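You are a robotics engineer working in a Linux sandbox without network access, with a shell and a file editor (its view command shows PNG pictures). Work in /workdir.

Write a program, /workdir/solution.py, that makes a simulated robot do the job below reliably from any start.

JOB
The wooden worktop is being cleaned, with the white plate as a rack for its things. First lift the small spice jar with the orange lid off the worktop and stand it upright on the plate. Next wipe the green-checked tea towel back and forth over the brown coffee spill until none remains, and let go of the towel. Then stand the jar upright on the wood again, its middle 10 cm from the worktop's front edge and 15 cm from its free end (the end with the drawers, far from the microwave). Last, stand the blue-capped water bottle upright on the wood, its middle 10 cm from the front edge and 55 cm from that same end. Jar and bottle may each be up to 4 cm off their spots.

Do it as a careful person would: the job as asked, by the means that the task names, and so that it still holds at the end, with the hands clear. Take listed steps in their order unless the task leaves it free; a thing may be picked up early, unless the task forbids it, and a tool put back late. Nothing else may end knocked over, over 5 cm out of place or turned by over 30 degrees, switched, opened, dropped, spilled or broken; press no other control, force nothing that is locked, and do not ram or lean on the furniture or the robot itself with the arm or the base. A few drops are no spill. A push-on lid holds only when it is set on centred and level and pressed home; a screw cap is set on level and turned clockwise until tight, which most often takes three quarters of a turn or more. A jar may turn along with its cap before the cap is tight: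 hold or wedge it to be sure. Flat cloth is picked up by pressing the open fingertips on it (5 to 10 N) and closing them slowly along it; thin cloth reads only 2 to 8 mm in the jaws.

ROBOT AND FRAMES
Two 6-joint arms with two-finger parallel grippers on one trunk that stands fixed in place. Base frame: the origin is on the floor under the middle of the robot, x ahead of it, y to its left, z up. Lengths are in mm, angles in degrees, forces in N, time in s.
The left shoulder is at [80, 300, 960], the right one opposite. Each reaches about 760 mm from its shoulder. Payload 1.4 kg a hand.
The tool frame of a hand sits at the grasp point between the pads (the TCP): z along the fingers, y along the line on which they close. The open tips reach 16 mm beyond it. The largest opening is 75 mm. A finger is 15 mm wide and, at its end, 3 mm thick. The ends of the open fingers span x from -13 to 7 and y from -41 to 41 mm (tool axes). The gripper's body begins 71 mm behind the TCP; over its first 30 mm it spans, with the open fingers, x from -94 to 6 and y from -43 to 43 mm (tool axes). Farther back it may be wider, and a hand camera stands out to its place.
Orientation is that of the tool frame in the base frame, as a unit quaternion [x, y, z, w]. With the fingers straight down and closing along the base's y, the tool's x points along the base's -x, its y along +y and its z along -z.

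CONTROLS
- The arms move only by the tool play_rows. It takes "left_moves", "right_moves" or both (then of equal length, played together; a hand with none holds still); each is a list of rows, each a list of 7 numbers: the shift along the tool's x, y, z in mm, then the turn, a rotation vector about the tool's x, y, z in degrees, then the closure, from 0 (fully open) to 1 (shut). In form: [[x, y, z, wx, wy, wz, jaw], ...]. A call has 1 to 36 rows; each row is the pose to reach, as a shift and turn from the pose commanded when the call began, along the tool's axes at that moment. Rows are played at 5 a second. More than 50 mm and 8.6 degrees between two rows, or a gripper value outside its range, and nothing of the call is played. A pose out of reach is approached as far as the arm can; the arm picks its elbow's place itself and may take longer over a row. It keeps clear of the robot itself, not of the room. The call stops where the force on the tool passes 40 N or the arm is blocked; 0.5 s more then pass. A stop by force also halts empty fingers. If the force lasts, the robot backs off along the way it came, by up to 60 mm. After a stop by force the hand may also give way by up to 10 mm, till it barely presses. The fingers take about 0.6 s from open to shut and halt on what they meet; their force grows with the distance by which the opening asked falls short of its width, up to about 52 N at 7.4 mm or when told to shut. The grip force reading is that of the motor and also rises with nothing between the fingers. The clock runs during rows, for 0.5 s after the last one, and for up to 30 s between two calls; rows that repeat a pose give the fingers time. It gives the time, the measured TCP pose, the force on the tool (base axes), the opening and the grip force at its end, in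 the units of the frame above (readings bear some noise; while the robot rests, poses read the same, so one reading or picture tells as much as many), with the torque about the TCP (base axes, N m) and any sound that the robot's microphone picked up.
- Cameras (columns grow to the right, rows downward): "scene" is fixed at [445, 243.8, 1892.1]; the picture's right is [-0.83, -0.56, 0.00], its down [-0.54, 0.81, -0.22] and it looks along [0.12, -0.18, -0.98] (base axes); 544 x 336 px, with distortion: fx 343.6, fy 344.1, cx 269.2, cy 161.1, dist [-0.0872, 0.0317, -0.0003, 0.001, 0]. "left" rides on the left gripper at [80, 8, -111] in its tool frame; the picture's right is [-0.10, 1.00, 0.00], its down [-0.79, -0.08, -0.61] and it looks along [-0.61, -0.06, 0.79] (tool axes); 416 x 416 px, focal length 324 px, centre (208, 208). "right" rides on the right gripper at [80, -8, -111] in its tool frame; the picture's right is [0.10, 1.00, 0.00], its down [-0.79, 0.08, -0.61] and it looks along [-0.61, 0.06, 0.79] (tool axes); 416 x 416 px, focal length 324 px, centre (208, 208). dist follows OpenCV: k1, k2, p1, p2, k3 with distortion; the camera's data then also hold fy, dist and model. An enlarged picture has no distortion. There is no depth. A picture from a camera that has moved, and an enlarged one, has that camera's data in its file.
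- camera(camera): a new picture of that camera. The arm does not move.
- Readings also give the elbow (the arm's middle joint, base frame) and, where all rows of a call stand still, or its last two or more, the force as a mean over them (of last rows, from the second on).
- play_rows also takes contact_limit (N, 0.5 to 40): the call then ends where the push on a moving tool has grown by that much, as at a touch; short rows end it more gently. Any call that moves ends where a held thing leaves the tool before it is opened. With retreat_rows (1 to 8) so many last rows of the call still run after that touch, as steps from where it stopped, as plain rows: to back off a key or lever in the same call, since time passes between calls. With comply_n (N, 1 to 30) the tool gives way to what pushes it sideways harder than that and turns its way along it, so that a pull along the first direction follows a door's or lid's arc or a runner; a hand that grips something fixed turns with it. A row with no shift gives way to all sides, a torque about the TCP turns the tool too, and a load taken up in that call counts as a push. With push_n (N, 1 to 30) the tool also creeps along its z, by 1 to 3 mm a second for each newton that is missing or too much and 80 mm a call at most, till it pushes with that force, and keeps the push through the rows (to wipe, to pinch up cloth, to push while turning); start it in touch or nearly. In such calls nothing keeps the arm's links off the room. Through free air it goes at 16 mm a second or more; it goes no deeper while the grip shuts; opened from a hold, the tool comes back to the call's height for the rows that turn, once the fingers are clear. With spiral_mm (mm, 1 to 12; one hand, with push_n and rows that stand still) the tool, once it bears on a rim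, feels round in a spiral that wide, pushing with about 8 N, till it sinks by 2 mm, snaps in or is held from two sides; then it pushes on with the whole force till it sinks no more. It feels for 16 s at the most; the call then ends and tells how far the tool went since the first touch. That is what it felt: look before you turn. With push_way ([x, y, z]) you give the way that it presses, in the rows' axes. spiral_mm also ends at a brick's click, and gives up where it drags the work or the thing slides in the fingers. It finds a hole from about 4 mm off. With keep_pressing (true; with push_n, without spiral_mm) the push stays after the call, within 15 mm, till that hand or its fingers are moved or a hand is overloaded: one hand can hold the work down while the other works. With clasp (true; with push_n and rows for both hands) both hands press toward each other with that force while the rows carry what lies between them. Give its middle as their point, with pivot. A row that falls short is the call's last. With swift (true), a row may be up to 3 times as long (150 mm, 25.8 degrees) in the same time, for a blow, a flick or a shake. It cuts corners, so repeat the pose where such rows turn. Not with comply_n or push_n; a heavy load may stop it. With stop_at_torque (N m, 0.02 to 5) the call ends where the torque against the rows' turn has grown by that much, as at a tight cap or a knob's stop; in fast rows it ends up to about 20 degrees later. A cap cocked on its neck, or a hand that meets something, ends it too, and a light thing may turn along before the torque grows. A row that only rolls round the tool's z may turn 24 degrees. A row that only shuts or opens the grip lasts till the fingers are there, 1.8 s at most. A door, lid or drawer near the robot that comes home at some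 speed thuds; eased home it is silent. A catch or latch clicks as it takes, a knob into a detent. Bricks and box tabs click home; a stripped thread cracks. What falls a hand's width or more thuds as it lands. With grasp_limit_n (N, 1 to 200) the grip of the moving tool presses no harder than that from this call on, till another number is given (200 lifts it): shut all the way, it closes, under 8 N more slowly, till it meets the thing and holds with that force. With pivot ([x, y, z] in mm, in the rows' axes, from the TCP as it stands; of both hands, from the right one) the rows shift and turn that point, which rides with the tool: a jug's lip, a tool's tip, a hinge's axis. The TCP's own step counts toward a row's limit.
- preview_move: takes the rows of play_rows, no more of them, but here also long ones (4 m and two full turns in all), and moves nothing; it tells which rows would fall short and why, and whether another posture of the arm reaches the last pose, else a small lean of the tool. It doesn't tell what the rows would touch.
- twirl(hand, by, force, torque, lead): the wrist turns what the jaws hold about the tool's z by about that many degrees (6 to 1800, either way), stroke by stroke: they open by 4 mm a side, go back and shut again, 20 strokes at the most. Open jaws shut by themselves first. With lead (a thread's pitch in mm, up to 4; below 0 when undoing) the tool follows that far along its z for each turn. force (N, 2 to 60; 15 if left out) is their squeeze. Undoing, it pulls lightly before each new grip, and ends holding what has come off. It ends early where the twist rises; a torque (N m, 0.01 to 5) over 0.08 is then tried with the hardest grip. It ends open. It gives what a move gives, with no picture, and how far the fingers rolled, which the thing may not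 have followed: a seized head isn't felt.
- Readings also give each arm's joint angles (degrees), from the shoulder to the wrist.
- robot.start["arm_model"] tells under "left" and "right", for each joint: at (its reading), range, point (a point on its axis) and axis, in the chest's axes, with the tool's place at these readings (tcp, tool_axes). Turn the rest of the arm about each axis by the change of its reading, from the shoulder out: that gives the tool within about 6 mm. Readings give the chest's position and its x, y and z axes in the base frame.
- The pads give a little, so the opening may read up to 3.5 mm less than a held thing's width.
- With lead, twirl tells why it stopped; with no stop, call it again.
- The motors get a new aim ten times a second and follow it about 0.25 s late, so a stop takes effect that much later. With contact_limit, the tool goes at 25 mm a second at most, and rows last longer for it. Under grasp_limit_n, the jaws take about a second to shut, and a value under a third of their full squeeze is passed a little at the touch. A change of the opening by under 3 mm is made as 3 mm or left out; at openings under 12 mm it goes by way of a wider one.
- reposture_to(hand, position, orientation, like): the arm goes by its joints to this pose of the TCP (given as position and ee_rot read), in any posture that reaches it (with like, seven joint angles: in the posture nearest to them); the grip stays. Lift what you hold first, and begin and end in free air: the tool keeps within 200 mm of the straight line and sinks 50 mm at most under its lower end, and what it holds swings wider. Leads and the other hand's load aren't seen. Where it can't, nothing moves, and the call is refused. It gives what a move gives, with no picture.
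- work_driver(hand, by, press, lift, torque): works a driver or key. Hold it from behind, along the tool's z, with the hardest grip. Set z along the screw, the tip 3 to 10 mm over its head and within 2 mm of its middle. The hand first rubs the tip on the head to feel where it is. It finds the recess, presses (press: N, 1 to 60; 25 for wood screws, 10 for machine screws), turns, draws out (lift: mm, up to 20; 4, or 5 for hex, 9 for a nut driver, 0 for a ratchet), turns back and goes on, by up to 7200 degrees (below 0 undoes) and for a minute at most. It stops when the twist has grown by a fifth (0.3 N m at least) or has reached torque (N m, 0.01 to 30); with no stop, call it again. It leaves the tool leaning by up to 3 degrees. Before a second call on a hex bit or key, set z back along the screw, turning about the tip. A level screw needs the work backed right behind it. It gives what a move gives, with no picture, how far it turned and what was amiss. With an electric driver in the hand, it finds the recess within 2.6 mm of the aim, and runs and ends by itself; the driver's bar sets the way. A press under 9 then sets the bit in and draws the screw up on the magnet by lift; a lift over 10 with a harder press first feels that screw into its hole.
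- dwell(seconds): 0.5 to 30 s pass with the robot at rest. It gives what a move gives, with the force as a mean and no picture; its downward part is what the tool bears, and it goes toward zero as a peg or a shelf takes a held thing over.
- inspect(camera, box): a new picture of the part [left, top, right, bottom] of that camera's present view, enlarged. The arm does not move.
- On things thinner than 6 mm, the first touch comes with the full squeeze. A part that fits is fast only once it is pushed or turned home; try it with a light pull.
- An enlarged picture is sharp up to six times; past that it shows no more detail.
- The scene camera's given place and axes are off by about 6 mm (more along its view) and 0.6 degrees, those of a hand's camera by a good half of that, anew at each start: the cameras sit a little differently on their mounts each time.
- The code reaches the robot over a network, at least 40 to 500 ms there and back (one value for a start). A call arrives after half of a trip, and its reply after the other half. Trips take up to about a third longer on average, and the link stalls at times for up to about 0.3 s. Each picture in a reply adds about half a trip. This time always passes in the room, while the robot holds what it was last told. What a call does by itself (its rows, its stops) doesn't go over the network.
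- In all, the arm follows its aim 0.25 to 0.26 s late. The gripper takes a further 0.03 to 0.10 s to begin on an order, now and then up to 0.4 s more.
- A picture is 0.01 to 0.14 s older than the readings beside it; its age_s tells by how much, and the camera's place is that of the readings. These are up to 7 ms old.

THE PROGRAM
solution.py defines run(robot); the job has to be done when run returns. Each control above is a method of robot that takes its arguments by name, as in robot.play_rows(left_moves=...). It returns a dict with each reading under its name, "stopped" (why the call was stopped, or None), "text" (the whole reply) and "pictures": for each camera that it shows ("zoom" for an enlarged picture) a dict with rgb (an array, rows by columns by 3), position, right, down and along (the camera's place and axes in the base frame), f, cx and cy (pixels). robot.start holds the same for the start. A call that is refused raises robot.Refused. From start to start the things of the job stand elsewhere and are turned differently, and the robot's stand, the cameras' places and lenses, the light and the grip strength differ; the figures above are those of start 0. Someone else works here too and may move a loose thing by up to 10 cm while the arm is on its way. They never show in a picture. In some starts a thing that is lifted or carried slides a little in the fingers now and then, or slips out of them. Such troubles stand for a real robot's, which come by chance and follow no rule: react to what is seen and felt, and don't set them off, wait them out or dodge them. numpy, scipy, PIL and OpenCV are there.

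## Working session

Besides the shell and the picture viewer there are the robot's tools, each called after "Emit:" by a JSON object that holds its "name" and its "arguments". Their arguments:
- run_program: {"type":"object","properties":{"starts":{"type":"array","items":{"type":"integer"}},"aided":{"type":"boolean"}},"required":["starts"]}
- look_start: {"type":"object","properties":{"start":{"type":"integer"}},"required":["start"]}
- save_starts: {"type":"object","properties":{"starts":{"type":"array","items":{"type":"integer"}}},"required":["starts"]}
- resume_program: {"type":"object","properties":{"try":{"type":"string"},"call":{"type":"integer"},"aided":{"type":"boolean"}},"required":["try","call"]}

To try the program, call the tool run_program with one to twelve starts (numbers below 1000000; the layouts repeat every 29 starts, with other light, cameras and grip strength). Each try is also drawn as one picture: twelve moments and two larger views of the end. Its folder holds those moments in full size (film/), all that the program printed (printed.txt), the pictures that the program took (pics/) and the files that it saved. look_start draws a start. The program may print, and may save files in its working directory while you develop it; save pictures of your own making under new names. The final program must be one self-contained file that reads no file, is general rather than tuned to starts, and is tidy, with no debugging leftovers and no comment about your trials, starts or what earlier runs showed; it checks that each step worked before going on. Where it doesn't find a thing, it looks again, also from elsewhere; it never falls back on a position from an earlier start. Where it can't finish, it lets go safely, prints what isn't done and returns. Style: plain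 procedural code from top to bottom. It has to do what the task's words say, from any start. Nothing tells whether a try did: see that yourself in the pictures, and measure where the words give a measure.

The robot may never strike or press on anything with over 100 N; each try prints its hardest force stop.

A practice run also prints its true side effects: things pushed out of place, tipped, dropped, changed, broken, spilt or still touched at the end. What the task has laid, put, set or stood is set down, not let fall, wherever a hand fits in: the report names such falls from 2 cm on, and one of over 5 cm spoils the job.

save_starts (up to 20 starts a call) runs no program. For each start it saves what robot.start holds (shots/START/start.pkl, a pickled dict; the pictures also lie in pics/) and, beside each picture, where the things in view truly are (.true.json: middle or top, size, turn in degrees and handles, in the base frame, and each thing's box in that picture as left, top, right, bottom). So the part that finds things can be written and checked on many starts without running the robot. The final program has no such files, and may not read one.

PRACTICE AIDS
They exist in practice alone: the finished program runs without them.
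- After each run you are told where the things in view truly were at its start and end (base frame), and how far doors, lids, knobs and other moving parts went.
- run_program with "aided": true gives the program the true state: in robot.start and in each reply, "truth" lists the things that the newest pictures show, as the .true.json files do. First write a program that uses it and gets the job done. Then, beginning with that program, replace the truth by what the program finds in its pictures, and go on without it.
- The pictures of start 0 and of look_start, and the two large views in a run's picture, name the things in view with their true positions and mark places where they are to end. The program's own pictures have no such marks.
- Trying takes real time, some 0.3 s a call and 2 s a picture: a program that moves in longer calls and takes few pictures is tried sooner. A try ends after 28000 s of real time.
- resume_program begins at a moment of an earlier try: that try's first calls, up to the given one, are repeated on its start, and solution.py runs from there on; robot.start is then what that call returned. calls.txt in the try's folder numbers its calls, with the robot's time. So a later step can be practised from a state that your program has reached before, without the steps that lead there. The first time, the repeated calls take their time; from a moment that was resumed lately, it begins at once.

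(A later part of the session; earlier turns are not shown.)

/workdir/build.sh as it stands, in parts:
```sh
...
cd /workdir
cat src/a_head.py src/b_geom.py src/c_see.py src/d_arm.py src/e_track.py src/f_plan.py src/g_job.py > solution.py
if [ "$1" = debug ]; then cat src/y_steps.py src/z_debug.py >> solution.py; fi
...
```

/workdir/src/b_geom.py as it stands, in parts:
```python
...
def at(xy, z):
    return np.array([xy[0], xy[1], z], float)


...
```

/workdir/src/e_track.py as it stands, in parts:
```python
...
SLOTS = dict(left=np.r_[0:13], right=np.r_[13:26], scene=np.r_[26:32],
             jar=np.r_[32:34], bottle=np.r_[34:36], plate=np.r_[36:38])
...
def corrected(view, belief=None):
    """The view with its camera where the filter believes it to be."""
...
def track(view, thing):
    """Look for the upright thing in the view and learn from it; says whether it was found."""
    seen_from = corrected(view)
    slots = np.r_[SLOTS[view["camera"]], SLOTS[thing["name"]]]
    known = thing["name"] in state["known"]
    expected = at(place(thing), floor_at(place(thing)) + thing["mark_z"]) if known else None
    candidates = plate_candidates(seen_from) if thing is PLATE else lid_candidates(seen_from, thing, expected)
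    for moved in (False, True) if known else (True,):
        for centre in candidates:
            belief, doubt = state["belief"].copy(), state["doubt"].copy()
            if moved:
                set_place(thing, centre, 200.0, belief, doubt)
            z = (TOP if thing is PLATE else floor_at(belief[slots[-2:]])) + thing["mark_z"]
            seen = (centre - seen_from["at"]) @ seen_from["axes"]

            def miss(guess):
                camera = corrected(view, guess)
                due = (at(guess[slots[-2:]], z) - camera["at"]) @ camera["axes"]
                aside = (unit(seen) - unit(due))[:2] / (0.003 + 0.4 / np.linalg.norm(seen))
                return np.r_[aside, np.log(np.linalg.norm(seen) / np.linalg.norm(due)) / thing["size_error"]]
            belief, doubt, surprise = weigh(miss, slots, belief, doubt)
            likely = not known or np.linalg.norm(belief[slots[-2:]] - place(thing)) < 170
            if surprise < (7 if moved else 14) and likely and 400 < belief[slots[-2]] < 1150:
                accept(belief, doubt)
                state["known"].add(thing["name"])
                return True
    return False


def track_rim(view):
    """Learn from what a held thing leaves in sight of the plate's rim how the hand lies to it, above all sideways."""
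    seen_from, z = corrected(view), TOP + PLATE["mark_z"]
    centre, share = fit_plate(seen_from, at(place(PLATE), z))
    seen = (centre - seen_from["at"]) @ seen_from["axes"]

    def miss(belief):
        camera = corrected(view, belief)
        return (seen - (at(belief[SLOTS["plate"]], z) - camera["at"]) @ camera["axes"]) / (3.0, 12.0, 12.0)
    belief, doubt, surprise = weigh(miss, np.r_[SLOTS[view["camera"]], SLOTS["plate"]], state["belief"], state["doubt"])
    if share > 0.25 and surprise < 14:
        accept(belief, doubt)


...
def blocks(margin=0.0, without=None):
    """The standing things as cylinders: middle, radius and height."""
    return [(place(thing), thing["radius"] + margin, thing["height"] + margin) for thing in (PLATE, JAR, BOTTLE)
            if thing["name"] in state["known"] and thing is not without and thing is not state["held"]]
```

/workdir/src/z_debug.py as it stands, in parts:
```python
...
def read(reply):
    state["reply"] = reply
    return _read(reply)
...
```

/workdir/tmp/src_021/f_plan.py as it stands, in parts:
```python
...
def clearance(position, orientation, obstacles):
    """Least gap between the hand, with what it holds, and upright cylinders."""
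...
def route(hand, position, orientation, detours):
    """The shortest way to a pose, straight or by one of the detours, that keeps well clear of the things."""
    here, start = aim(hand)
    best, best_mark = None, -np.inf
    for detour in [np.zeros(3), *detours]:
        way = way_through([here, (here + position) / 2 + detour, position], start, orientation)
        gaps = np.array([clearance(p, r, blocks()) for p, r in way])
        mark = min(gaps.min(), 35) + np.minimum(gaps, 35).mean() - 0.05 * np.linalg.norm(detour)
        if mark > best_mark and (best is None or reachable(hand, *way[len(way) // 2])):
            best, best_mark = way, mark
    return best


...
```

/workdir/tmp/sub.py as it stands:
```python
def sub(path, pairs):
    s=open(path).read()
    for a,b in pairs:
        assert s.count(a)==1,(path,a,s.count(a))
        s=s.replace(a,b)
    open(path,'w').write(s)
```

```bash
cd /workdir && python3 - <<'EOF'
exec(open('tmp/sub.py').read())
sub('src/f_plan.py',[('''        gaps = np.array([clearance(p, r, blocks()) for p, r in way])
        mark = min(gaps.min(), 35) + np.minimum(gaps, 35).mean() - 0.05 * np.linalg.norm(detour)
''','''        too_near = np.maximum([35 - clearance(p, r, blocks()) for p, r in way], 0)
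        mark = -too_near.max() - 0.15 * too_near.sum() - 0.05 * np.linalg.norm(detour)
''')])
EOF
./build.sh debug && python3 tmp/plans.py | cut -c1-80
```

```text
1404 solution.py
 0 d3   0.1   2.9 | l p66 sh 0 e108 sh 0 e 46 gap 19 edge  77 gap 19 edge  77 | 
 1 d3   3.2   1.6 | l p58 sh 0 e106 sh 0 e 81 gap 19 edge  67 gap 19 edge  67 | 
 2 d3   2.3   2.4 | l p58 sh 0 e101 sh 0 e 50 gap 18 edge 137 gap 18 edge 137 | 
 3 d3  -0.5  -2.3 | l p58 sh 0 e107 sh 0 e 68 gap 19 edge  95 gap 19 edge  95 | 
 4 d3  -1.4   0.6 | l p58 sh 0 e103 sh 0 e 47 gap 19 edge  57 gap 19 edge  57 | 
 5 d3  -4.3  -0.9 | l p58 sh 0 e106 sh 0 e112 gap 19 edge  22 gap 19 edge  40 | 
 6 d3   3.0   0.1 | l p66 sh 0 e 82 sh 0 e 42 gap 19 edge 172 gap 19 edge 172 | 
 7 d3   0.2   2.3 | l p58 sh 0 e110 sh 0 e 53 gap 19 edge  39 gap 19 edge  39 | 
 8 d3   3.3  -0.8 | l p58 sh 0 e100 sh 0 e 52 gap 19 edge  90 gap 19 edge  90 | 
 9 d3  -2.4  -1.8 | l p66 sh 0 e 90 sh 0 e 39 gap 19 edge 130 gap 19 edge 130 | 
10 d3   1.4  -0.1 | l p58 sh 0 e111 sh 0 e 52 gap 19 edge  86 gap 19 edge  86 | 
11 d3   0.4   1.2 | l p58 sh 0 e105 sh 0 e 86 gap 19 edge 104 gap 19 edge 104 | 
12 d3   0.0   0.1 | l p58 sh 0 e 96 sh 0 e 98 gap 19 edge  22 gap 19 edge  46 | 
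13 d3  -1.8  -0.9 | l p58 sh 0 e101 sh 0 e 44 gap 19 edge  47 gap 19 edge  47 | 
14 d3   4.5   1.6 | l p58 sh 0 e126 sh 0 e 77 gap 19 edge  42 gap 19 edge  42 | 
15 d3   3.7  -0.8 | l p58 sh 0 e112 sh 0 e 80 gap 18 edge  48 gap 18 edge  48 | 
16 d3  -1.2   3.8 | l p66 sh 0 e 98 sh 0 e 45 gap 19 edge  98 gap 19 edge  98 | 
17 d3   1.7  -2.4 | l p58 sh 0 e113 sh 0 e 65 gap 19 edge  41 gap 19 edge  41 | 
18 d3  -2.7  -0.7 | l p58 sh 0 e 85 sh 0 e 72 gap 19 edge 148 gap 19 edge 148 | 
19 d3   2.0  -0.8 | l p58 sh 0 e105 sh 0 e 63 gap 19 edge  67 gap 19 edge  67 | 
20 d3   1.0   1.6 | l p58 sh 0 e118 sh 0 e 52 gap 19 edge  64 gap 19 edge  64 | 
21 d3  -0.5   1.6 | l p58 sh 0 e 65 sh 0 e 59 gap 19 edge 130 gap 19 edge 130 | 
22 d3   1.8   1.3 | l p58 sh 0 e110 sh 0 e 59 gap 19 edge  93 gap 19 edge  93 | 
23 d3   1.7  -0.3 | l p58 sh 0 e 82 sh 0 e 83 gap 19 edge 114 gap 19 edge 114 | 
24 d3   2.7   2.9 | l p58 sh 0 e108 sh 0 e114 gap 19 edge  32 gap 19 edge  42 | 
25 d3   0.7   1.9 | l p66 sh 0 e109 sh 0 e 55 gap 19 edge  83 gap 19 edge  83 | 
26 d3   1.0   3.0 | l p58 sh 0 e100 sh 0 e 94 gap 19 edge  97 gap 19 edge  97 | 
27 d3   5.9   2.6 | l p66 sh 0 e109 sh 0 e 48 gap 19 edge 131 gap 19 edge 131 | 
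28 d3   0.2   0.6 | l p58 sh 0 e104 sh 0 e104 gap 19 edge  36 gap 19 edge  48 | 
```

Emit:
{"name": "run_program", "arguments": {"starts": [143,114,110,122,140,125,130,121]}}

```text
start 143: the program ran to its end; ended at 322 s after 217 calls; force stops 0; side effects: none; picture: runs/025_start143/film.png
truly, at the start (base frame, mm): spice jar middle [586.0, 136.0, 960.0], turned 62.0 degrees; side plate middle [751.0, 60.0, 920.0], turned 0.0 degrees; tea towel middle [660.0, -334.0, 913.0], its own corners [[519.0, -436.0, 911.0], [525.0, -434.0, 913.0], [525.0, -434.0, 915.0], [521.0, -427.0, 917.0]], 26% lying open; counter worktop top [788.0, -420.0, 910.0], turned -90.0 degrees; water bottle middle [776.0, 40.0, 1023.0], turned 0.0 degrees; lid middle [586.0, 136.0, 1004.0], turned 62.0 degrees; top counter drawer middle [724.0, 78.0, 778.0], slid to 0.0 (shut 0.0, open 475.0); left counter cupboard door middle [527.0, -504.0, 510.0], turned to 0.0 degrees (shut 0.0, open 94.0)
truly, at the end (base frame, mm): spice jar middle [587.0, 276.0, 960.0], turned 76.0 degrees; side plate middle [751.0, 60.0, 920.0], turned 0.0 degrees; tea towel middle [678.0, -389.0, 916.0], its own corners [[647.0, -547.0, 911.0], [650.0, -543.0, 913.0], [650.0, -549.0, 914.0], [640.0, -546.0, 917.0]], 21% lying open; counter worktop top [788.0, -420.0, 910.0], turned -90.0 degrees; water bottle middle [595.0, -124.0, 1016.0], turned -19.0 degrees; lid middle [587.0, 276.0, 1004.0], turned 76.0 degrees; lid middle [595.0, -124.0, 1120.0], turned -19.0 degrees
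truly, parts that move: top counter drawer slides from 0 (shut) to 475 (open) mm: 0 at the start, 0 to 0 on the way, 0 at the end; left counter cupboard door turns from 0 (shut) to 94 (open) degrees: 0 at the start, 0 to 0 on the way, 0 at the end; second counter drawer slides from 0 (shut) to 475 (open) mm: 0 at the start, 0 to 0 on the way, 0 at the end; microwave door turns from 0 (shut) to 100 (open) degrees: 0 at the start, 0 to 0 on the way, 0 at the end
solution.py:256: RuntimeWarning: invalid value encountered in divide
  normals = tangents[:, ::-1] * [1, -1] / np.linalg.norm(tangents, axis=1)[:, None]
front/end [489.2 425. ] [591.  275.4] [ 597.  -124.6] [755.   59.2]

start 114: the program ran to its end; ended at 365 s after 206 calls; force stops 0; side effects: none; picture: runs/025_start114/film.png
truly, at the start (base frame, mm): spice jar middle [586.0, 136.0, 960.0], turned 62.0 degrees; side plate middle [751.0, 60.0, 920.0], turned 0.0 degrees; tea towel middle [660.0, -334.0, 913.0], its own corners [[519.0, -436.0, 911.0], [525.0, -434.0, 913.0], [525.0, -434.0, 915.0], [521.0, -427.0, 917.0]], 26% lying open; counter worktop top [788.0, -420.0, 910.0], turned -90.0 degrees; water bottle middle [776.0, 40.0, 1023.0], turned 0.0 degrees; lid middle [586.0, 136.0, 1004.0], turned 62.0 degrees; top counter drawer middle [724.0, 78.0, 778.0], slid to 0.0 (shut 0.0, open 475.0); left counter cupboard door middle [527.0, -504.0, 510.0], turned to 0.0 degrees (shut 0.0, open 94.0)
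truly, at the end (base frame, mm): spice jar middle [583.0, 281.0, 960.0], turned 76.0 degrees; side plate middle [751.0, 60.0, 920.0], turned 0.0 degrees; tea towel middle [663.0, -378.0, 918.0], its own corners [[658.0, -542.0, 911.0], [657.0, -535.0, 913.0], [662.0, -539.0, 915.0], [652.0, -538.0, 917.0]], 20% lying open; counter worktop top [788.0, -420.0, 910.0], turned -90.0 degrees; water bottle middle [589.0, -120.0, 1016.0], turned -19.0 degrees; lid middle [583.0, 281.0, 1004.0], turned 76.0 degrees; lid middle [589.0, -120.0, 1120.0], turned -19.0 degrees
truly, parts that move: top counter drawer slides from 0 (shut) to 475 (open) mm: 0 at the start, 0 to 0 on the way, 0 at the end; left counter cupboard door turns from 0 (shut) to 94 (open) degrees: 0 at the start, 0 to 0 on the way, 0 at the end; microwave door turns from 0 (shut) to 100 (open) degrees: 0 at the start, 0 to 0 on the way, 0 at the end; second counter drawer slides from 0 (shut) to 475 (open) mm: 0 at the start, 0 to 0 on the way, 0 at the end
solution.py:256: RuntimeWarning: invalid value encountered in divide
  normals = tangents[:, ::-1] * [1, -1] / np.linalg.norm(tangents, axis=1)[:, None]
front/end [487.8 429.1] [588.7 280.7] [ 592.  -119.4] [757.   59.6]

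start 110: the program ran to its end; ended at 366 s after 206 calls; force stops 0; side effects: none; picture: runs/025_start110/film.png
truly, at the start (base frame, mm): spice jar middle [646.0, 204.0, 960.0], turned -3.0 degrees; side plate middle [643.0, 60.0, 920.0], turned 0.0 degrees; tea towel middle [660.0, -334.0, 913.0], its own corners [[519.0, -436.0, 911.0], [525.0, -434.0, 913.0], [525.0, -434.0, 915.0], [521.0, -427.0, 917.0]], 26% lying open; counter worktop top [788.0, -420.0, 910.0], turned -90.0 degrees; water bottle middle [668.0, 40.0, 1023.0], turned 0.0 degrees; lid middle [646.0, 204.0, 1004.0], turned -3.0 degrees; top counter drawer middle [724.0, 78.0, 778.0], slid to 0.0 (shut 0.0, open 475.0); left counter cupboard door middle [527.0, -504.0, 510.0], turned to 0.0 degrees (shut 0.0, open 94.0); lid middle [668.0, 40.0, 1126.0], turned 0.0 degrees
truly, at the end (base frame, mm): spice jar middle [581.0, 280.0, 960.0], turned 5.0 degrees; side plate middle [643.0, 60.0, 920.0], turned 0.0 degrees; tea towel middle [662.0, -382.0, 917.0], its own corners [[644.0, -544.0, 911.0], [647.0, -539.0, 913.0], [647.0, -540.0, 915.0], [638.0, -539.0, 917.0]], 21% lying open; counter worktop top [788.0, -420.0, 910.0], turned -90.0 degrees; water bottle middle [579.0, -122.0, 1016.0], turned -16.0 degrees; lid middle [581.0, 280.0, 1004.0], turned 5.0 degrees; lid middle [579.0, -122.0, 1120.0], turned -16.0 degrees
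truly, parts that move: top counter drawer slides from 0 (shut) to 475 (open) mm: 0 at the start, 0 to 0 on the way, 0 at the end; left counter cupboard door turns from 0 (shut) to 94 (open) degrees: 0 at the start, 0 to 0 on the way, 0 at the end; second counter drawer slides from 0 (shut) to 475 (open) mm: 0 at the start, 0 to 0 on the way, 0 at the end; microwave door turns from 0 (shut) to 100 (open) degrees: 0 at the start, 0 to 0 on the way, 0 at the end
solution.py:256: RuntimeWarning: invalid value encountered in divide
  normals = tangents[:, ::-1] * [1, -1] / np.linalg.norm(tangents, axis=1)[:, None]
front/end [481.6 429.5] [584.7 280.1] [ 580.  -120.5] [647.5  59.3]

start 122: the program ran to its end; ended at 363 s after 234 calls; force stops 0; side effects: none; picture: runs/025_start122/film.png
truly, at the start (base frame, mm): spice jar middle [688.0, 253.0, 960.0], turned 20.0 degrees; side plate middle [774.0, 110.0, 920.0], turned 0.0 degrees; tea towel middle [710.0, -284.0, 913.0], its own corners [[569.0, -386.0, 911.0], [575.0, -384.0, 913.0], [575.0, -384.0, 915.0], [571.0, -377.0, 917.0]], 26% lying open; counter worktop top [838.0, -370.0, 910.0], turned -90.0 degrees; water bottle middle [799.0, 90.0, 1023.0], turned 0.0 degrees; lid middle [688.0, 253.0, 1004.0], turned 20.0 degrees; top counter drawer middle [774.0, 128.0, 778.0], slid to 0.0 (shut 0.0, open 475.0); left counter cupboard door middle [577.0, -454.0, 510.0], turned to 0.0 degrees (shut 0.0, open 94.0)
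truly, at the end (base frame, mm): spice jar middle [632.0, 334.0, 960.0], turned 23.0 degrees; side plate middle [774.0, 110.0, 920.0], turned 0.0 degrees; tea towel middle [728.0, -335.0, 918.0], its own corners [[664.0, -487.0, 911.0], [669.0, -483.0, 913.0], [667.0, -487.0, 914.0], [658.0, -480.0, 917.0]], 20% lying open; counter worktop top [838.0, -370.0, 910.0], turned -90.0 degrees; water bottle middle [631.0, -70.0, 1016.0], turned -17.0 degrees; lid middle [632.0, 334.0, 1004.0], turned 23.0 degrees; lid middle [631.0, -70.0, 1120.0], turned -17.0 degrees
truly, parts that move: top counter drawer slides from 0 (shut) to 475 (open) mm: 0 at the start, 0 to 0 on the way, 0 at the end; left counter cupboard door turns from 0 (shut) to 94 (open) degrees: 0 at the start, 0 to 0 on the way, 0 at the end; second counter drawer slides from 0 (shut) to 475 (open) mm: 0 at the start, 0 to 0 on the way, 0 at the end; microwave door turns from 0 (shut) to 100 (open) degrees: 0 at the start, 0 to 0 on the way, 0 at the end
!! 51.9 jar stopped in row 10 (left hand): the held thing left the tool; the comma
solution.py:256: RuntimeWarning: invalid value encountered in divide
  normals = tangents[:, ::-1] * [1, -1] / np.linalg.norm(tangents, axis=1)[:, None]
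front/end [538.5 482.7] [638.4 338.4] [639.5 -65.9] [784.4 115.9]

start 140: the program ran to its end; ended at 323 s after 200 calls; force stops 0; side effects: none; picture: runs/025_start140/film.png
truly, at the start (base frame, mm): spice jar middle [573.0, 268.0, 960.0], turned 134.0 degrees; side plate middle [555.0, 110.0, 920.0], turned 0.0 degrees; tea towel middle [660.0, -284.0, 913.0], its own corners [[519.0, -386.0, 911.0], [525.0, -384.0, 913.0], [525.0, -384.0, 915.0], [521.0, -377.0, 917.0]], 26% lying open; counter worktop top [788.0, -370.0, 910.0], turned -90.0 degrees; water bottle middle [580.0, 90.0, 1023.0], turned 0.0 degrees; lid middle [573.0, 268.0, 1004.0], turned 134.0 degrees; lid middle [580.0, 90.0, 1126.0], turned 0.0 degrees; top counter drawer middle [724.0, 128.0, 778.0], slid to 0.0 (shut 0.0, open 475.0); left counter cupboard door middle [527.0, -454.0, 510.0], turned to 0.0 degrees (shut 0.0, open 94.0); second counter drawer middle [724.0, 128.0, 634.0], slid to 0.0 (shut 0.0, open 475.0)
truly, at the end (base frame, mm): spice jar middle [583.0, 329.0, 960.0], turned 140.0 degrees; side plate middle [555.0, 110.0, 920.0], turned 0.0 degrees; tea towel middle [659.0, -330.0, 918.0], its own corners [[637.0, -490.0, 911.0], [635.0, -484.0, 913.0], [635.0, -486.0, 915.0], [627.0, -484.0, 917.0]], 19% lying open; counter worktop top [788.0, -370.0, 910.0], turned -90.0 degrees; water bottle middle [582.0, -73.0, 1016.0], turned -14.0 degrees; lid middle [583.0, 329.0, 1004.0], turned 140.0 degrees; lid middle [582.0, -73.0, 1120.0], turned -14.0 degrees
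truly, parts that move: top counter drawer slides from 0 (shut) to 475 (open) mm: 0 at the start, 0 to 0 on the way, 0 at the end; left counter cupboard door turns from 0 (shut) to 94 (open) degrees: 0 at the start, 0 to 0 on the way, 0 at the end; second counter drawer slides from 0 (shut) to 475 (open) mm: 0 at the start, 0 to 0 on the way, 0 at the end; microwave door turns from 0 (shut) to 100 (open) degrees: 0 at the start, 0 to 0 on the way, 0 at the end
solution.py:256: RuntimeWarning: invalid value encountered in divide
  normals = tangents[:, ::-1] * [1, -1] / np.linalg.norm(tangents, axis=1)[:, None]
front/end [483.9 479.9] [588.8 329.4] [585.9 -69.9] [562.  110.3]

start 125: the program ran to its end; ended at 303 s after 209 calls; force stops 0; side effects: none; picture: runs/025_start125/film.png
truly, at the start (base frame, mm): spice jar middle [645.0, 263.0, 960.0], turned 119.0 degrees; side plate middle [761.0, 110.0, 920.0], turned 0.0 degrees; tea towel middle [710.0, -284.0, 913.0], its own corners [[569.0, -386.0, 911.0], [575.0, -384.0, 913.0], [575.0, -384.0, 915.0], [571.0, -377.0, 917.0]], 26% lying open; counter worktop top [838.0, -370.0, 910.0], turned -90.0 degrees; water bottle middle [786.0, 90.0, 1023.0], turned 0.0 degrees; lid middle [645.0, 263.0, 1004.0], turned 119.0 degrees; top counter drawer middle [774.0, 128.0, 778.0], slid to 0.0 (shut 0.0, open 475.0); left counter cupboard door middle [577.0, -454.0, 510.0], turned to 0.0 degrees (shut 0.0, open 94.0)
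truly, at the end (base frame, mm): spice jar middle [633.0, 330.0, 960.0], turned 126.0 degrees; side plate middle [761.0, 110.0, 920.0], turned 0.0 degrees; tea towel middle [723.0, -332.0, 916.0], its own corners [[705.0, -498.0, 911.0], [708.0, -493.0, 913.0], [706.0, -496.0, 915.0], [696.0, -494.0, 917.0]], 22% lying open; counter worktop top [838.0, -370.0, 910.0], turned -90.0 degrees; water bottle middle [629.0, -73.0, 1016.0], turned -17.0 degrees; lid middle [633.0, 330.0, 1004.0], turned 126.0 degrees; lid middle [629.0, -73.0, 1120.0], turned -17.0 degrees
truly, parts that move: top counter drawer slides from 0 (shut) to 475 (open) mm: 0 at the start, 0 to 0 on the way, 0 at the end; left counter cupboard door turns from 0 (shut) to 94 (open) degrees: 0 at the start, 0 to 0 on the way, 0 at the end; microwave door turns from 0 (shut) to 100 (open) degrees: 0 at the start, 0 to 0 on the way, 0 at the end; second counter drawer slides from 0 (shut) to 475 (open) mm: 0 at the start, 0 to 0 on the way, 0 at the end
solution.py:256: RuntimeWarning: invalid value encountered in divide
  normals = tangents[:, ::-1] * [1, -1] / np.linalg.norm(tangents, axis=1)[:, None]
front/end [532.6 479.4] [636.  334.6] [636.3 -68.5] [767.4 114.8]

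start 130: the program ran to its end; ended at 347 s after 235 calls; force stops 0; side effects: none; picture: runs/025_start130/film.png
truly, at the start (base frame, mm): spice jar middle [501.0, 282.0, 960.0], turned -100.0 degrees; side plate middle [693.0, 160.0, 920.0], turned 0.0 degrees; tea towel middle [660.0, -234.0, 913.0], its own corners [[519.0, -336.0, 911.0], [525.0, -334.0, 913.0], [525.0, -334.0, 915.0], [521.0, -327.0, 917.0]], 26% lying open; counter worktop top [788.0, -320.0, 910.0], turned -90.0 degrees; water bottle middle [718.0, 140.0, 1023.0], turned 0.0 degrees; lid middle [501.0, 282.0, 1004.0], turned -100.0 degrees; left counter cupboard door middle [527.0, -404.0, 510.0], turned to 0.0 degrees (shut 0.0, open 94.0); top counter drawer middle [724.0, 178.0, 778.0], slid to 0.0 (shut 0.0, open 475.0)
truly, at the end (base frame, mm): spice jar middle [580.0, 379.0, 960.0], turned -86.0 degrees; side plate middle [693.0, 160.0, 920.0], turned 0.0 degrees; tea towel middle [670.0, -289.0, 917.0], its own corners [[629.0, -448.0, 911.0], [632.0, -444.0, 913.0], [631.0, -446.0, 915.0], [621.0, -442.0, 917.0]], 20% lying open; counter worktop top [788.0, -320.0, 910.0], turned -90.0 degrees; water bottle middle [577.0, -28.0, 1016.0], turned -17.0 degrees; lid middle [580.0, 379.0, 1004.0], turned -86.0 degrees; lid middle [577.0, -28.0, 1120.0], turned -17.0 degrees
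truly, parts that move: left counter cupboard door turns from 0 (shut) to 94 (open) degrees: 0 at the start, 0 to 0 on the way, 0 at the end; top counter drawer slides from 0 (shut) to 475 (open) mm: 0 at the start, 0 to 0 on the way, 0 at the end; second counter drawer slides from 0 (shut) to 475 (open) mm: 0 at the start, 0 to 0 on the way, 0 at the end; microwave door turns from 0 (shut) to 100 (open) degrees: 0 at the start, 0 to 0 on the way, 0 at the end
slide 47.9 jar 36
solution.py:256: RuntimeWarning: invalid value encountered in divide
  normals = tangents[:, ::-1] * [1, -1] / np.linalg.norm(tangents, axis=1)[:, None]
front/end [484.4 528.2] [586.4 382.6] [584.7 -24.7] [701.7 163.6]

start 121: the program ran to its end; ended at 293 s after 207 calls; force stops 0; side effects: none; picture: runs/025_start121/film.png
truly, at the start (base frame, mm): spice jar middle [560.0, 302.0, 960.0], turned 31.0 degrees; side plate middle [553.0, 160.0, 920.0], turned 0.0 degrees; tea towel middle [660.0, -234.0, 913.0], its own corners [[519.0, -336.0, 911.0], [525.0, -334.0, 913.0], [525.0, -334.0, 915.0], [521.0, -327.0, 917.0]], 26% lying open; counter worktop top [788.0, -320.0, 910.0], turned -90.0 degrees; water bottle middle [578.0, 140.0, 1023.0], turned 0.0 degrees; lid middle [560.0, 302.0, 1004.0], turned 31.0 degrees; lid middle [578.0, 140.0, 1126.0], turned 0.0 degrees; top counter drawer middle [724.0, 178.0, 778.0], slid to 0.0 (shut 0.0, open 475.0); left counter cupboard door middle [527.0, -404.0, 510.0], turned to 0.0 degrees (shut 0.0, open 94.0); second counter drawer middle [724.0, 178.0, 634.0], slid to 0.0 (shut 0.0, open 475.0)
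truly, at the end (base frame, mm): spice jar middle [575.0, 378.0, 960.0], turned 40.0 degrees; side plate middle [553.0, 160.0, 920.0], turned 0.0 degrees; tea towel middle [646.0, -283.0, 919.0], its own corners [[649.0, -443.0, 911.0], [646.0, -437.0, 913.0], [647.0, -444.0, 914.0], [639.0, -444.0, 916.0]], 20% lying open; counter worktop top [788.0, -320.0, 910.0], turned -90.0 degrees; water bottle middle [579.0, -25.0, 1016.0], turned -15.0 degrees; lid middle [575.0, 378.0, 1004.0], turned 40.0 degrees; lid middle [579.0, -25.0, 1120.0], turned -15.0 degrees
truly, parts that move: top counter drawer slides from 0 (shut) to 475 (open) mm: 0 at the start, 0 to 0 on the way, 0 at the end; left counter cupboard door turns from 0 (shut) to 94 (open) degrees: 0 at the start, 0 to 0 on the way, 0 at the end; second counter drawer slides from 0 (shut) to 475 (open) mm: 0 at the start, 0 to 0 on the way, 0 at the end; microwave door turns from 0 (shut) to 100 (open) degrees: 0 at the start, 0 to 0 on the way, 0 at the end
solution.py:256: RuntimeWarning: invalid value encountered in divide
  normals = tangents[:, ::-1] * [1, -1] / np.linalg.norm(tangents, axis=1)[:, None]
front/end [478.3 526.7] [579.6 377.7] [580.7 -25. ] [557.  159.4]
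```

```bash
cd /workdir && for s in 143 114 122 125 130; do echo "== $s"; awk '/> wipe_lanes|> take_towel/{exit} /rim|> set_down|< pick_up|> plan|< plan|!!|look left/{print}' runs/025_start$s/log.txt | awk '/< pick_up/{f=1} f' | cut -c1-175 | head -22; done
```

```text
== 143
  41.6 < pick_up True
  44.7    rim [0.3 0.2 0. ] [ 0.1  0.2  0.7  5.9 -0.8  1.8  0. ] e 102.9
  48.1    rim [1.  0.6 0.5] [ 0.   0.2  0.5  6.1 -1.   1.4  0.1] e 81.3
  51.6    rim [-2.2 -7.  -0.6] [ 0.1  0.2  0.5  6.1 -0.9  1.5 -0.7] e 36.4
  55.5 > set_down
  67.5    look left ['bottle', 'jar'] [720.7  71.2] [782.   37.6] [757.5  57.3] [5.2 4.4 4.4] [ 0.1  0.4  0.5  6.2 -1.   1.4 -0.7]
== 114
  52.0 < pick_up True
  57.0    rim [-0.1 -0.1 -0. ] [-0.5  0.   0.8  5.9 -1.1  2.2  0. ] e 103.1
  61.3    rim [0.6 1.  0.3] [-0.7  0.   0.7  6.  -1.2  1.9  0.3] e 81.5
  65.6    rim [ -3.5 -10.9  -0.7] [-0.5  0.1  0.8  5.9 -1.1  2.  -0.8] e 35.5
  69.6 > set_down
  81.8    look left ['bottle', 'jar'] [720.6  67.4] [784.1  40.1] [760.6  58.7] [5.1 4.3 4.4] [-0.4  0.3  0.8  6.  -1.1  1.9 -0.7]
== 122
  48.4 < pick_up True
  51.9    !! time: 51.9 | left_position: [687.1, 254.8, 1047.7] | left_ee_rot: [0.031, 0.764, -0.017, 0.645] | left_force: [-4.0, 0.6, -0.5] | left_moment: [0.02, -0.02, 0.0] 
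  51.9 > set_down
  58.1    look left ['jar'] [694.8 265. ] [807.   93.3] [784.4 112.8] [5.5 5.2 5.2] [-0.5  0.4  0.4  3.3 -0.2  0.7  0. ]
  58.1 > plan_grasp jar [750.6 139.2]
  58.1 < plan_grasp {'hand': 'left', 'yaw': -3.1, 'pitch': 66, 'grip_height': 64}
  62.6    look left ['jar'] [695.9 266.3] [807.7  93.4] [785.1 113.2] [4.9 5.1 5.1] [-0.6  0.4  0.4  3.3 -0.4  0.3  0. ]
  65.2    look left ['jar'] [696.1 266.4] [807.8  93.3] [785.1 113.2] [4.7 5.  5.1] [-0.6  0.4  0.5  3.2 -0.4  0.3  0. ]
  68.8    look left ['jar'] [695.1 265.3] [807.2  93.2] [784.5 112.8] [4.4 5.  5. ] [-0.7  0.3  0.5  3.2 -0.7  0.4  0. ]
  70.6    look left ['jar'] [694.7 265.1] [807.   93.2] [784.4 112.7] [4.3 4.9 5. ] [-0.7  0.3  0.5  3.2 -0.7  0.4  0. ]
  75.8 < pick_up True
  79.7    rim [-0.2 -0.8  0.1] [-0.6  0.2  0.5  3.3 -0.8  0.6  0. ] e 76.6
  83.2    rim [0. 0. 0.] [-0.6  0.2  0.5  3.3 -0.8  0.6  0. ] e 58.2
  86.3    rim [ 2.2  8.4 -1. ] [-0.7  0.3  0.5  3.2 -0.7  0.5  0.8] e 26.1
  89.3 > set_down
 100.1    look left ['bottle', 'jar'] [749.8 143.7] [806.9  93.7] [783.8 113.8] [5.2 4.4 4.5] [-0.6  0.4  0.5  3.3 -0.8  0.3  0.9]
== 125
  40.8 < pick_up True
  44.5    rim [-0.2 -0.5  0.2] [-0.6  0.   0.1 -2.4 -0.8  2.9  0. ] e 84.1
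  47.6    rim [0.1 0.3 0. ] [-0.7  0.   0.1 -2.4 -0.8  2.8  0. ] e 64.9
  50.7    rim [ 0.  -0.1 -0.3] [-0.7  0.1  0.1 -2.4 -0.7  2.8 -0. ] e 31.3
  50.7 > set_down
  61.5    look left ['bottle', 'jar'] [726.4 131.1] [789.9  93.1] [765.8 111.8] [5.2 4.6 4.7] [-0.7  0.2  0.2 -2.4 -0.8  2.8  0. ]
== 130
  45.0 < pick_up True
  47.9 > set_down
  57.2    look left ['jar'] [499.1 287.8] [723.3 142.2] [702.9 161.4] [5.9 5.6 5.3] [-0.2 -0.2  0.5  4.4  0.2  1.9  0. ]
  57.2 > plan_grasp jar [668.2 189.7]
  57.2 < plan_grasp {'hand': 'left', 'yaw': -1.6, 'pitch': 58, 'grip_height': 58}
  61.4    look left ['jar'] [499.4 288. ] [724.  142.5] [703.4 161.8] [4.3 5.5 5.2] [-0.3 -0.1  0.5  4.3  0.3  1.9  0. ]
  63.9    look left ['jar'] [499.3 287.4] [723.9 142.4] [703.3 161.6] [4.1 5.4 5.2] [-0.3 -0.1  0.5  4.4  0.2  2.1  0. ]
  69.5    look left ['jar'] [499.1 288. ] [724.  142.8] [703.2 161.9] [3.9 5.4 5.1] [-0.2 -0.1  0.5  4.4  0.4  2.1  0. ]
  71.3    look left ['jar'] [498.9 288.1] [723.8 142.9] [703.1 162. ] [3.7 5.3 5.1] [-0.2 -0.1  0.5  4.4  0.4  2.1  0. ]
  77.4 < pick_up True
  80.6    rim [-0.2 -0.5  0. ] [-0.  -0.2  0.4  4.5  0.2  2.2  0. ] e 120.3
  84.0    rim [ 0.1  0.2 -0. ] [-0.1 -0.2  0.4  4.5  0.2  2.1  0. ] e 105.3
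  87.5    rim [ 0.2  0.5 -0. ] [-0.2 -0.1  0.4  4.5  0.2  2.   0. ] e 84.1
  90.1    rim [ 0.1  0.3 -0.1] [-0.2 -0.1  0.4  4.5  0.2  1.9  0. ] e 69.9
  90.1 > set_down
 104.4    look left ['bottle', 'jar'] [667.9 187.7] [724.  142.5] [701.7 162.2] [7.2 4.7 4.5] [-0.2  0.1  0.4  4.5  0.3  1.8  0. ]
```

```bash
cd /workdir && python3 - <<'EOF'
exec(open('tmp/sub.py').read())
sub('src/c_see.py',[('/ np.linalg.norm(tangents, axis=1)[:, None]','/ (np.linalg.norm(tangents, axis=1)[:, None] + 1e-9)')])
sub('src/e_track.py',[('''    seen = (centre - seen_from["at"]) @ seen_from["axes"]

    def miss(belief):
        camera = corrected(view, belief)
        return (seen - (at(belief[SLOTS["plate"]], z) - camera["at"]) @ camera["axes"]) / (3.0, 12.0, 12.0)
''','''    if share < 0.25:
        return
    seen = (centre - seen_from["at"]) @ seen_from["axes"]

    def miss(belief):
        camera = corrected(view, belief)
        return (seen - (at(belief[SLOTS["plate"]], z) - camera["at"]) @ camera["axes"]) / (3.0, 12.0, 12.0)
'''),('    if share > 0.25 and surprise < 14:','    if surprise < 14:')])
EOF
./build.sh debug; awk 'length>120' src/[a-g]*.py
```

```text
1406 solution.py
```

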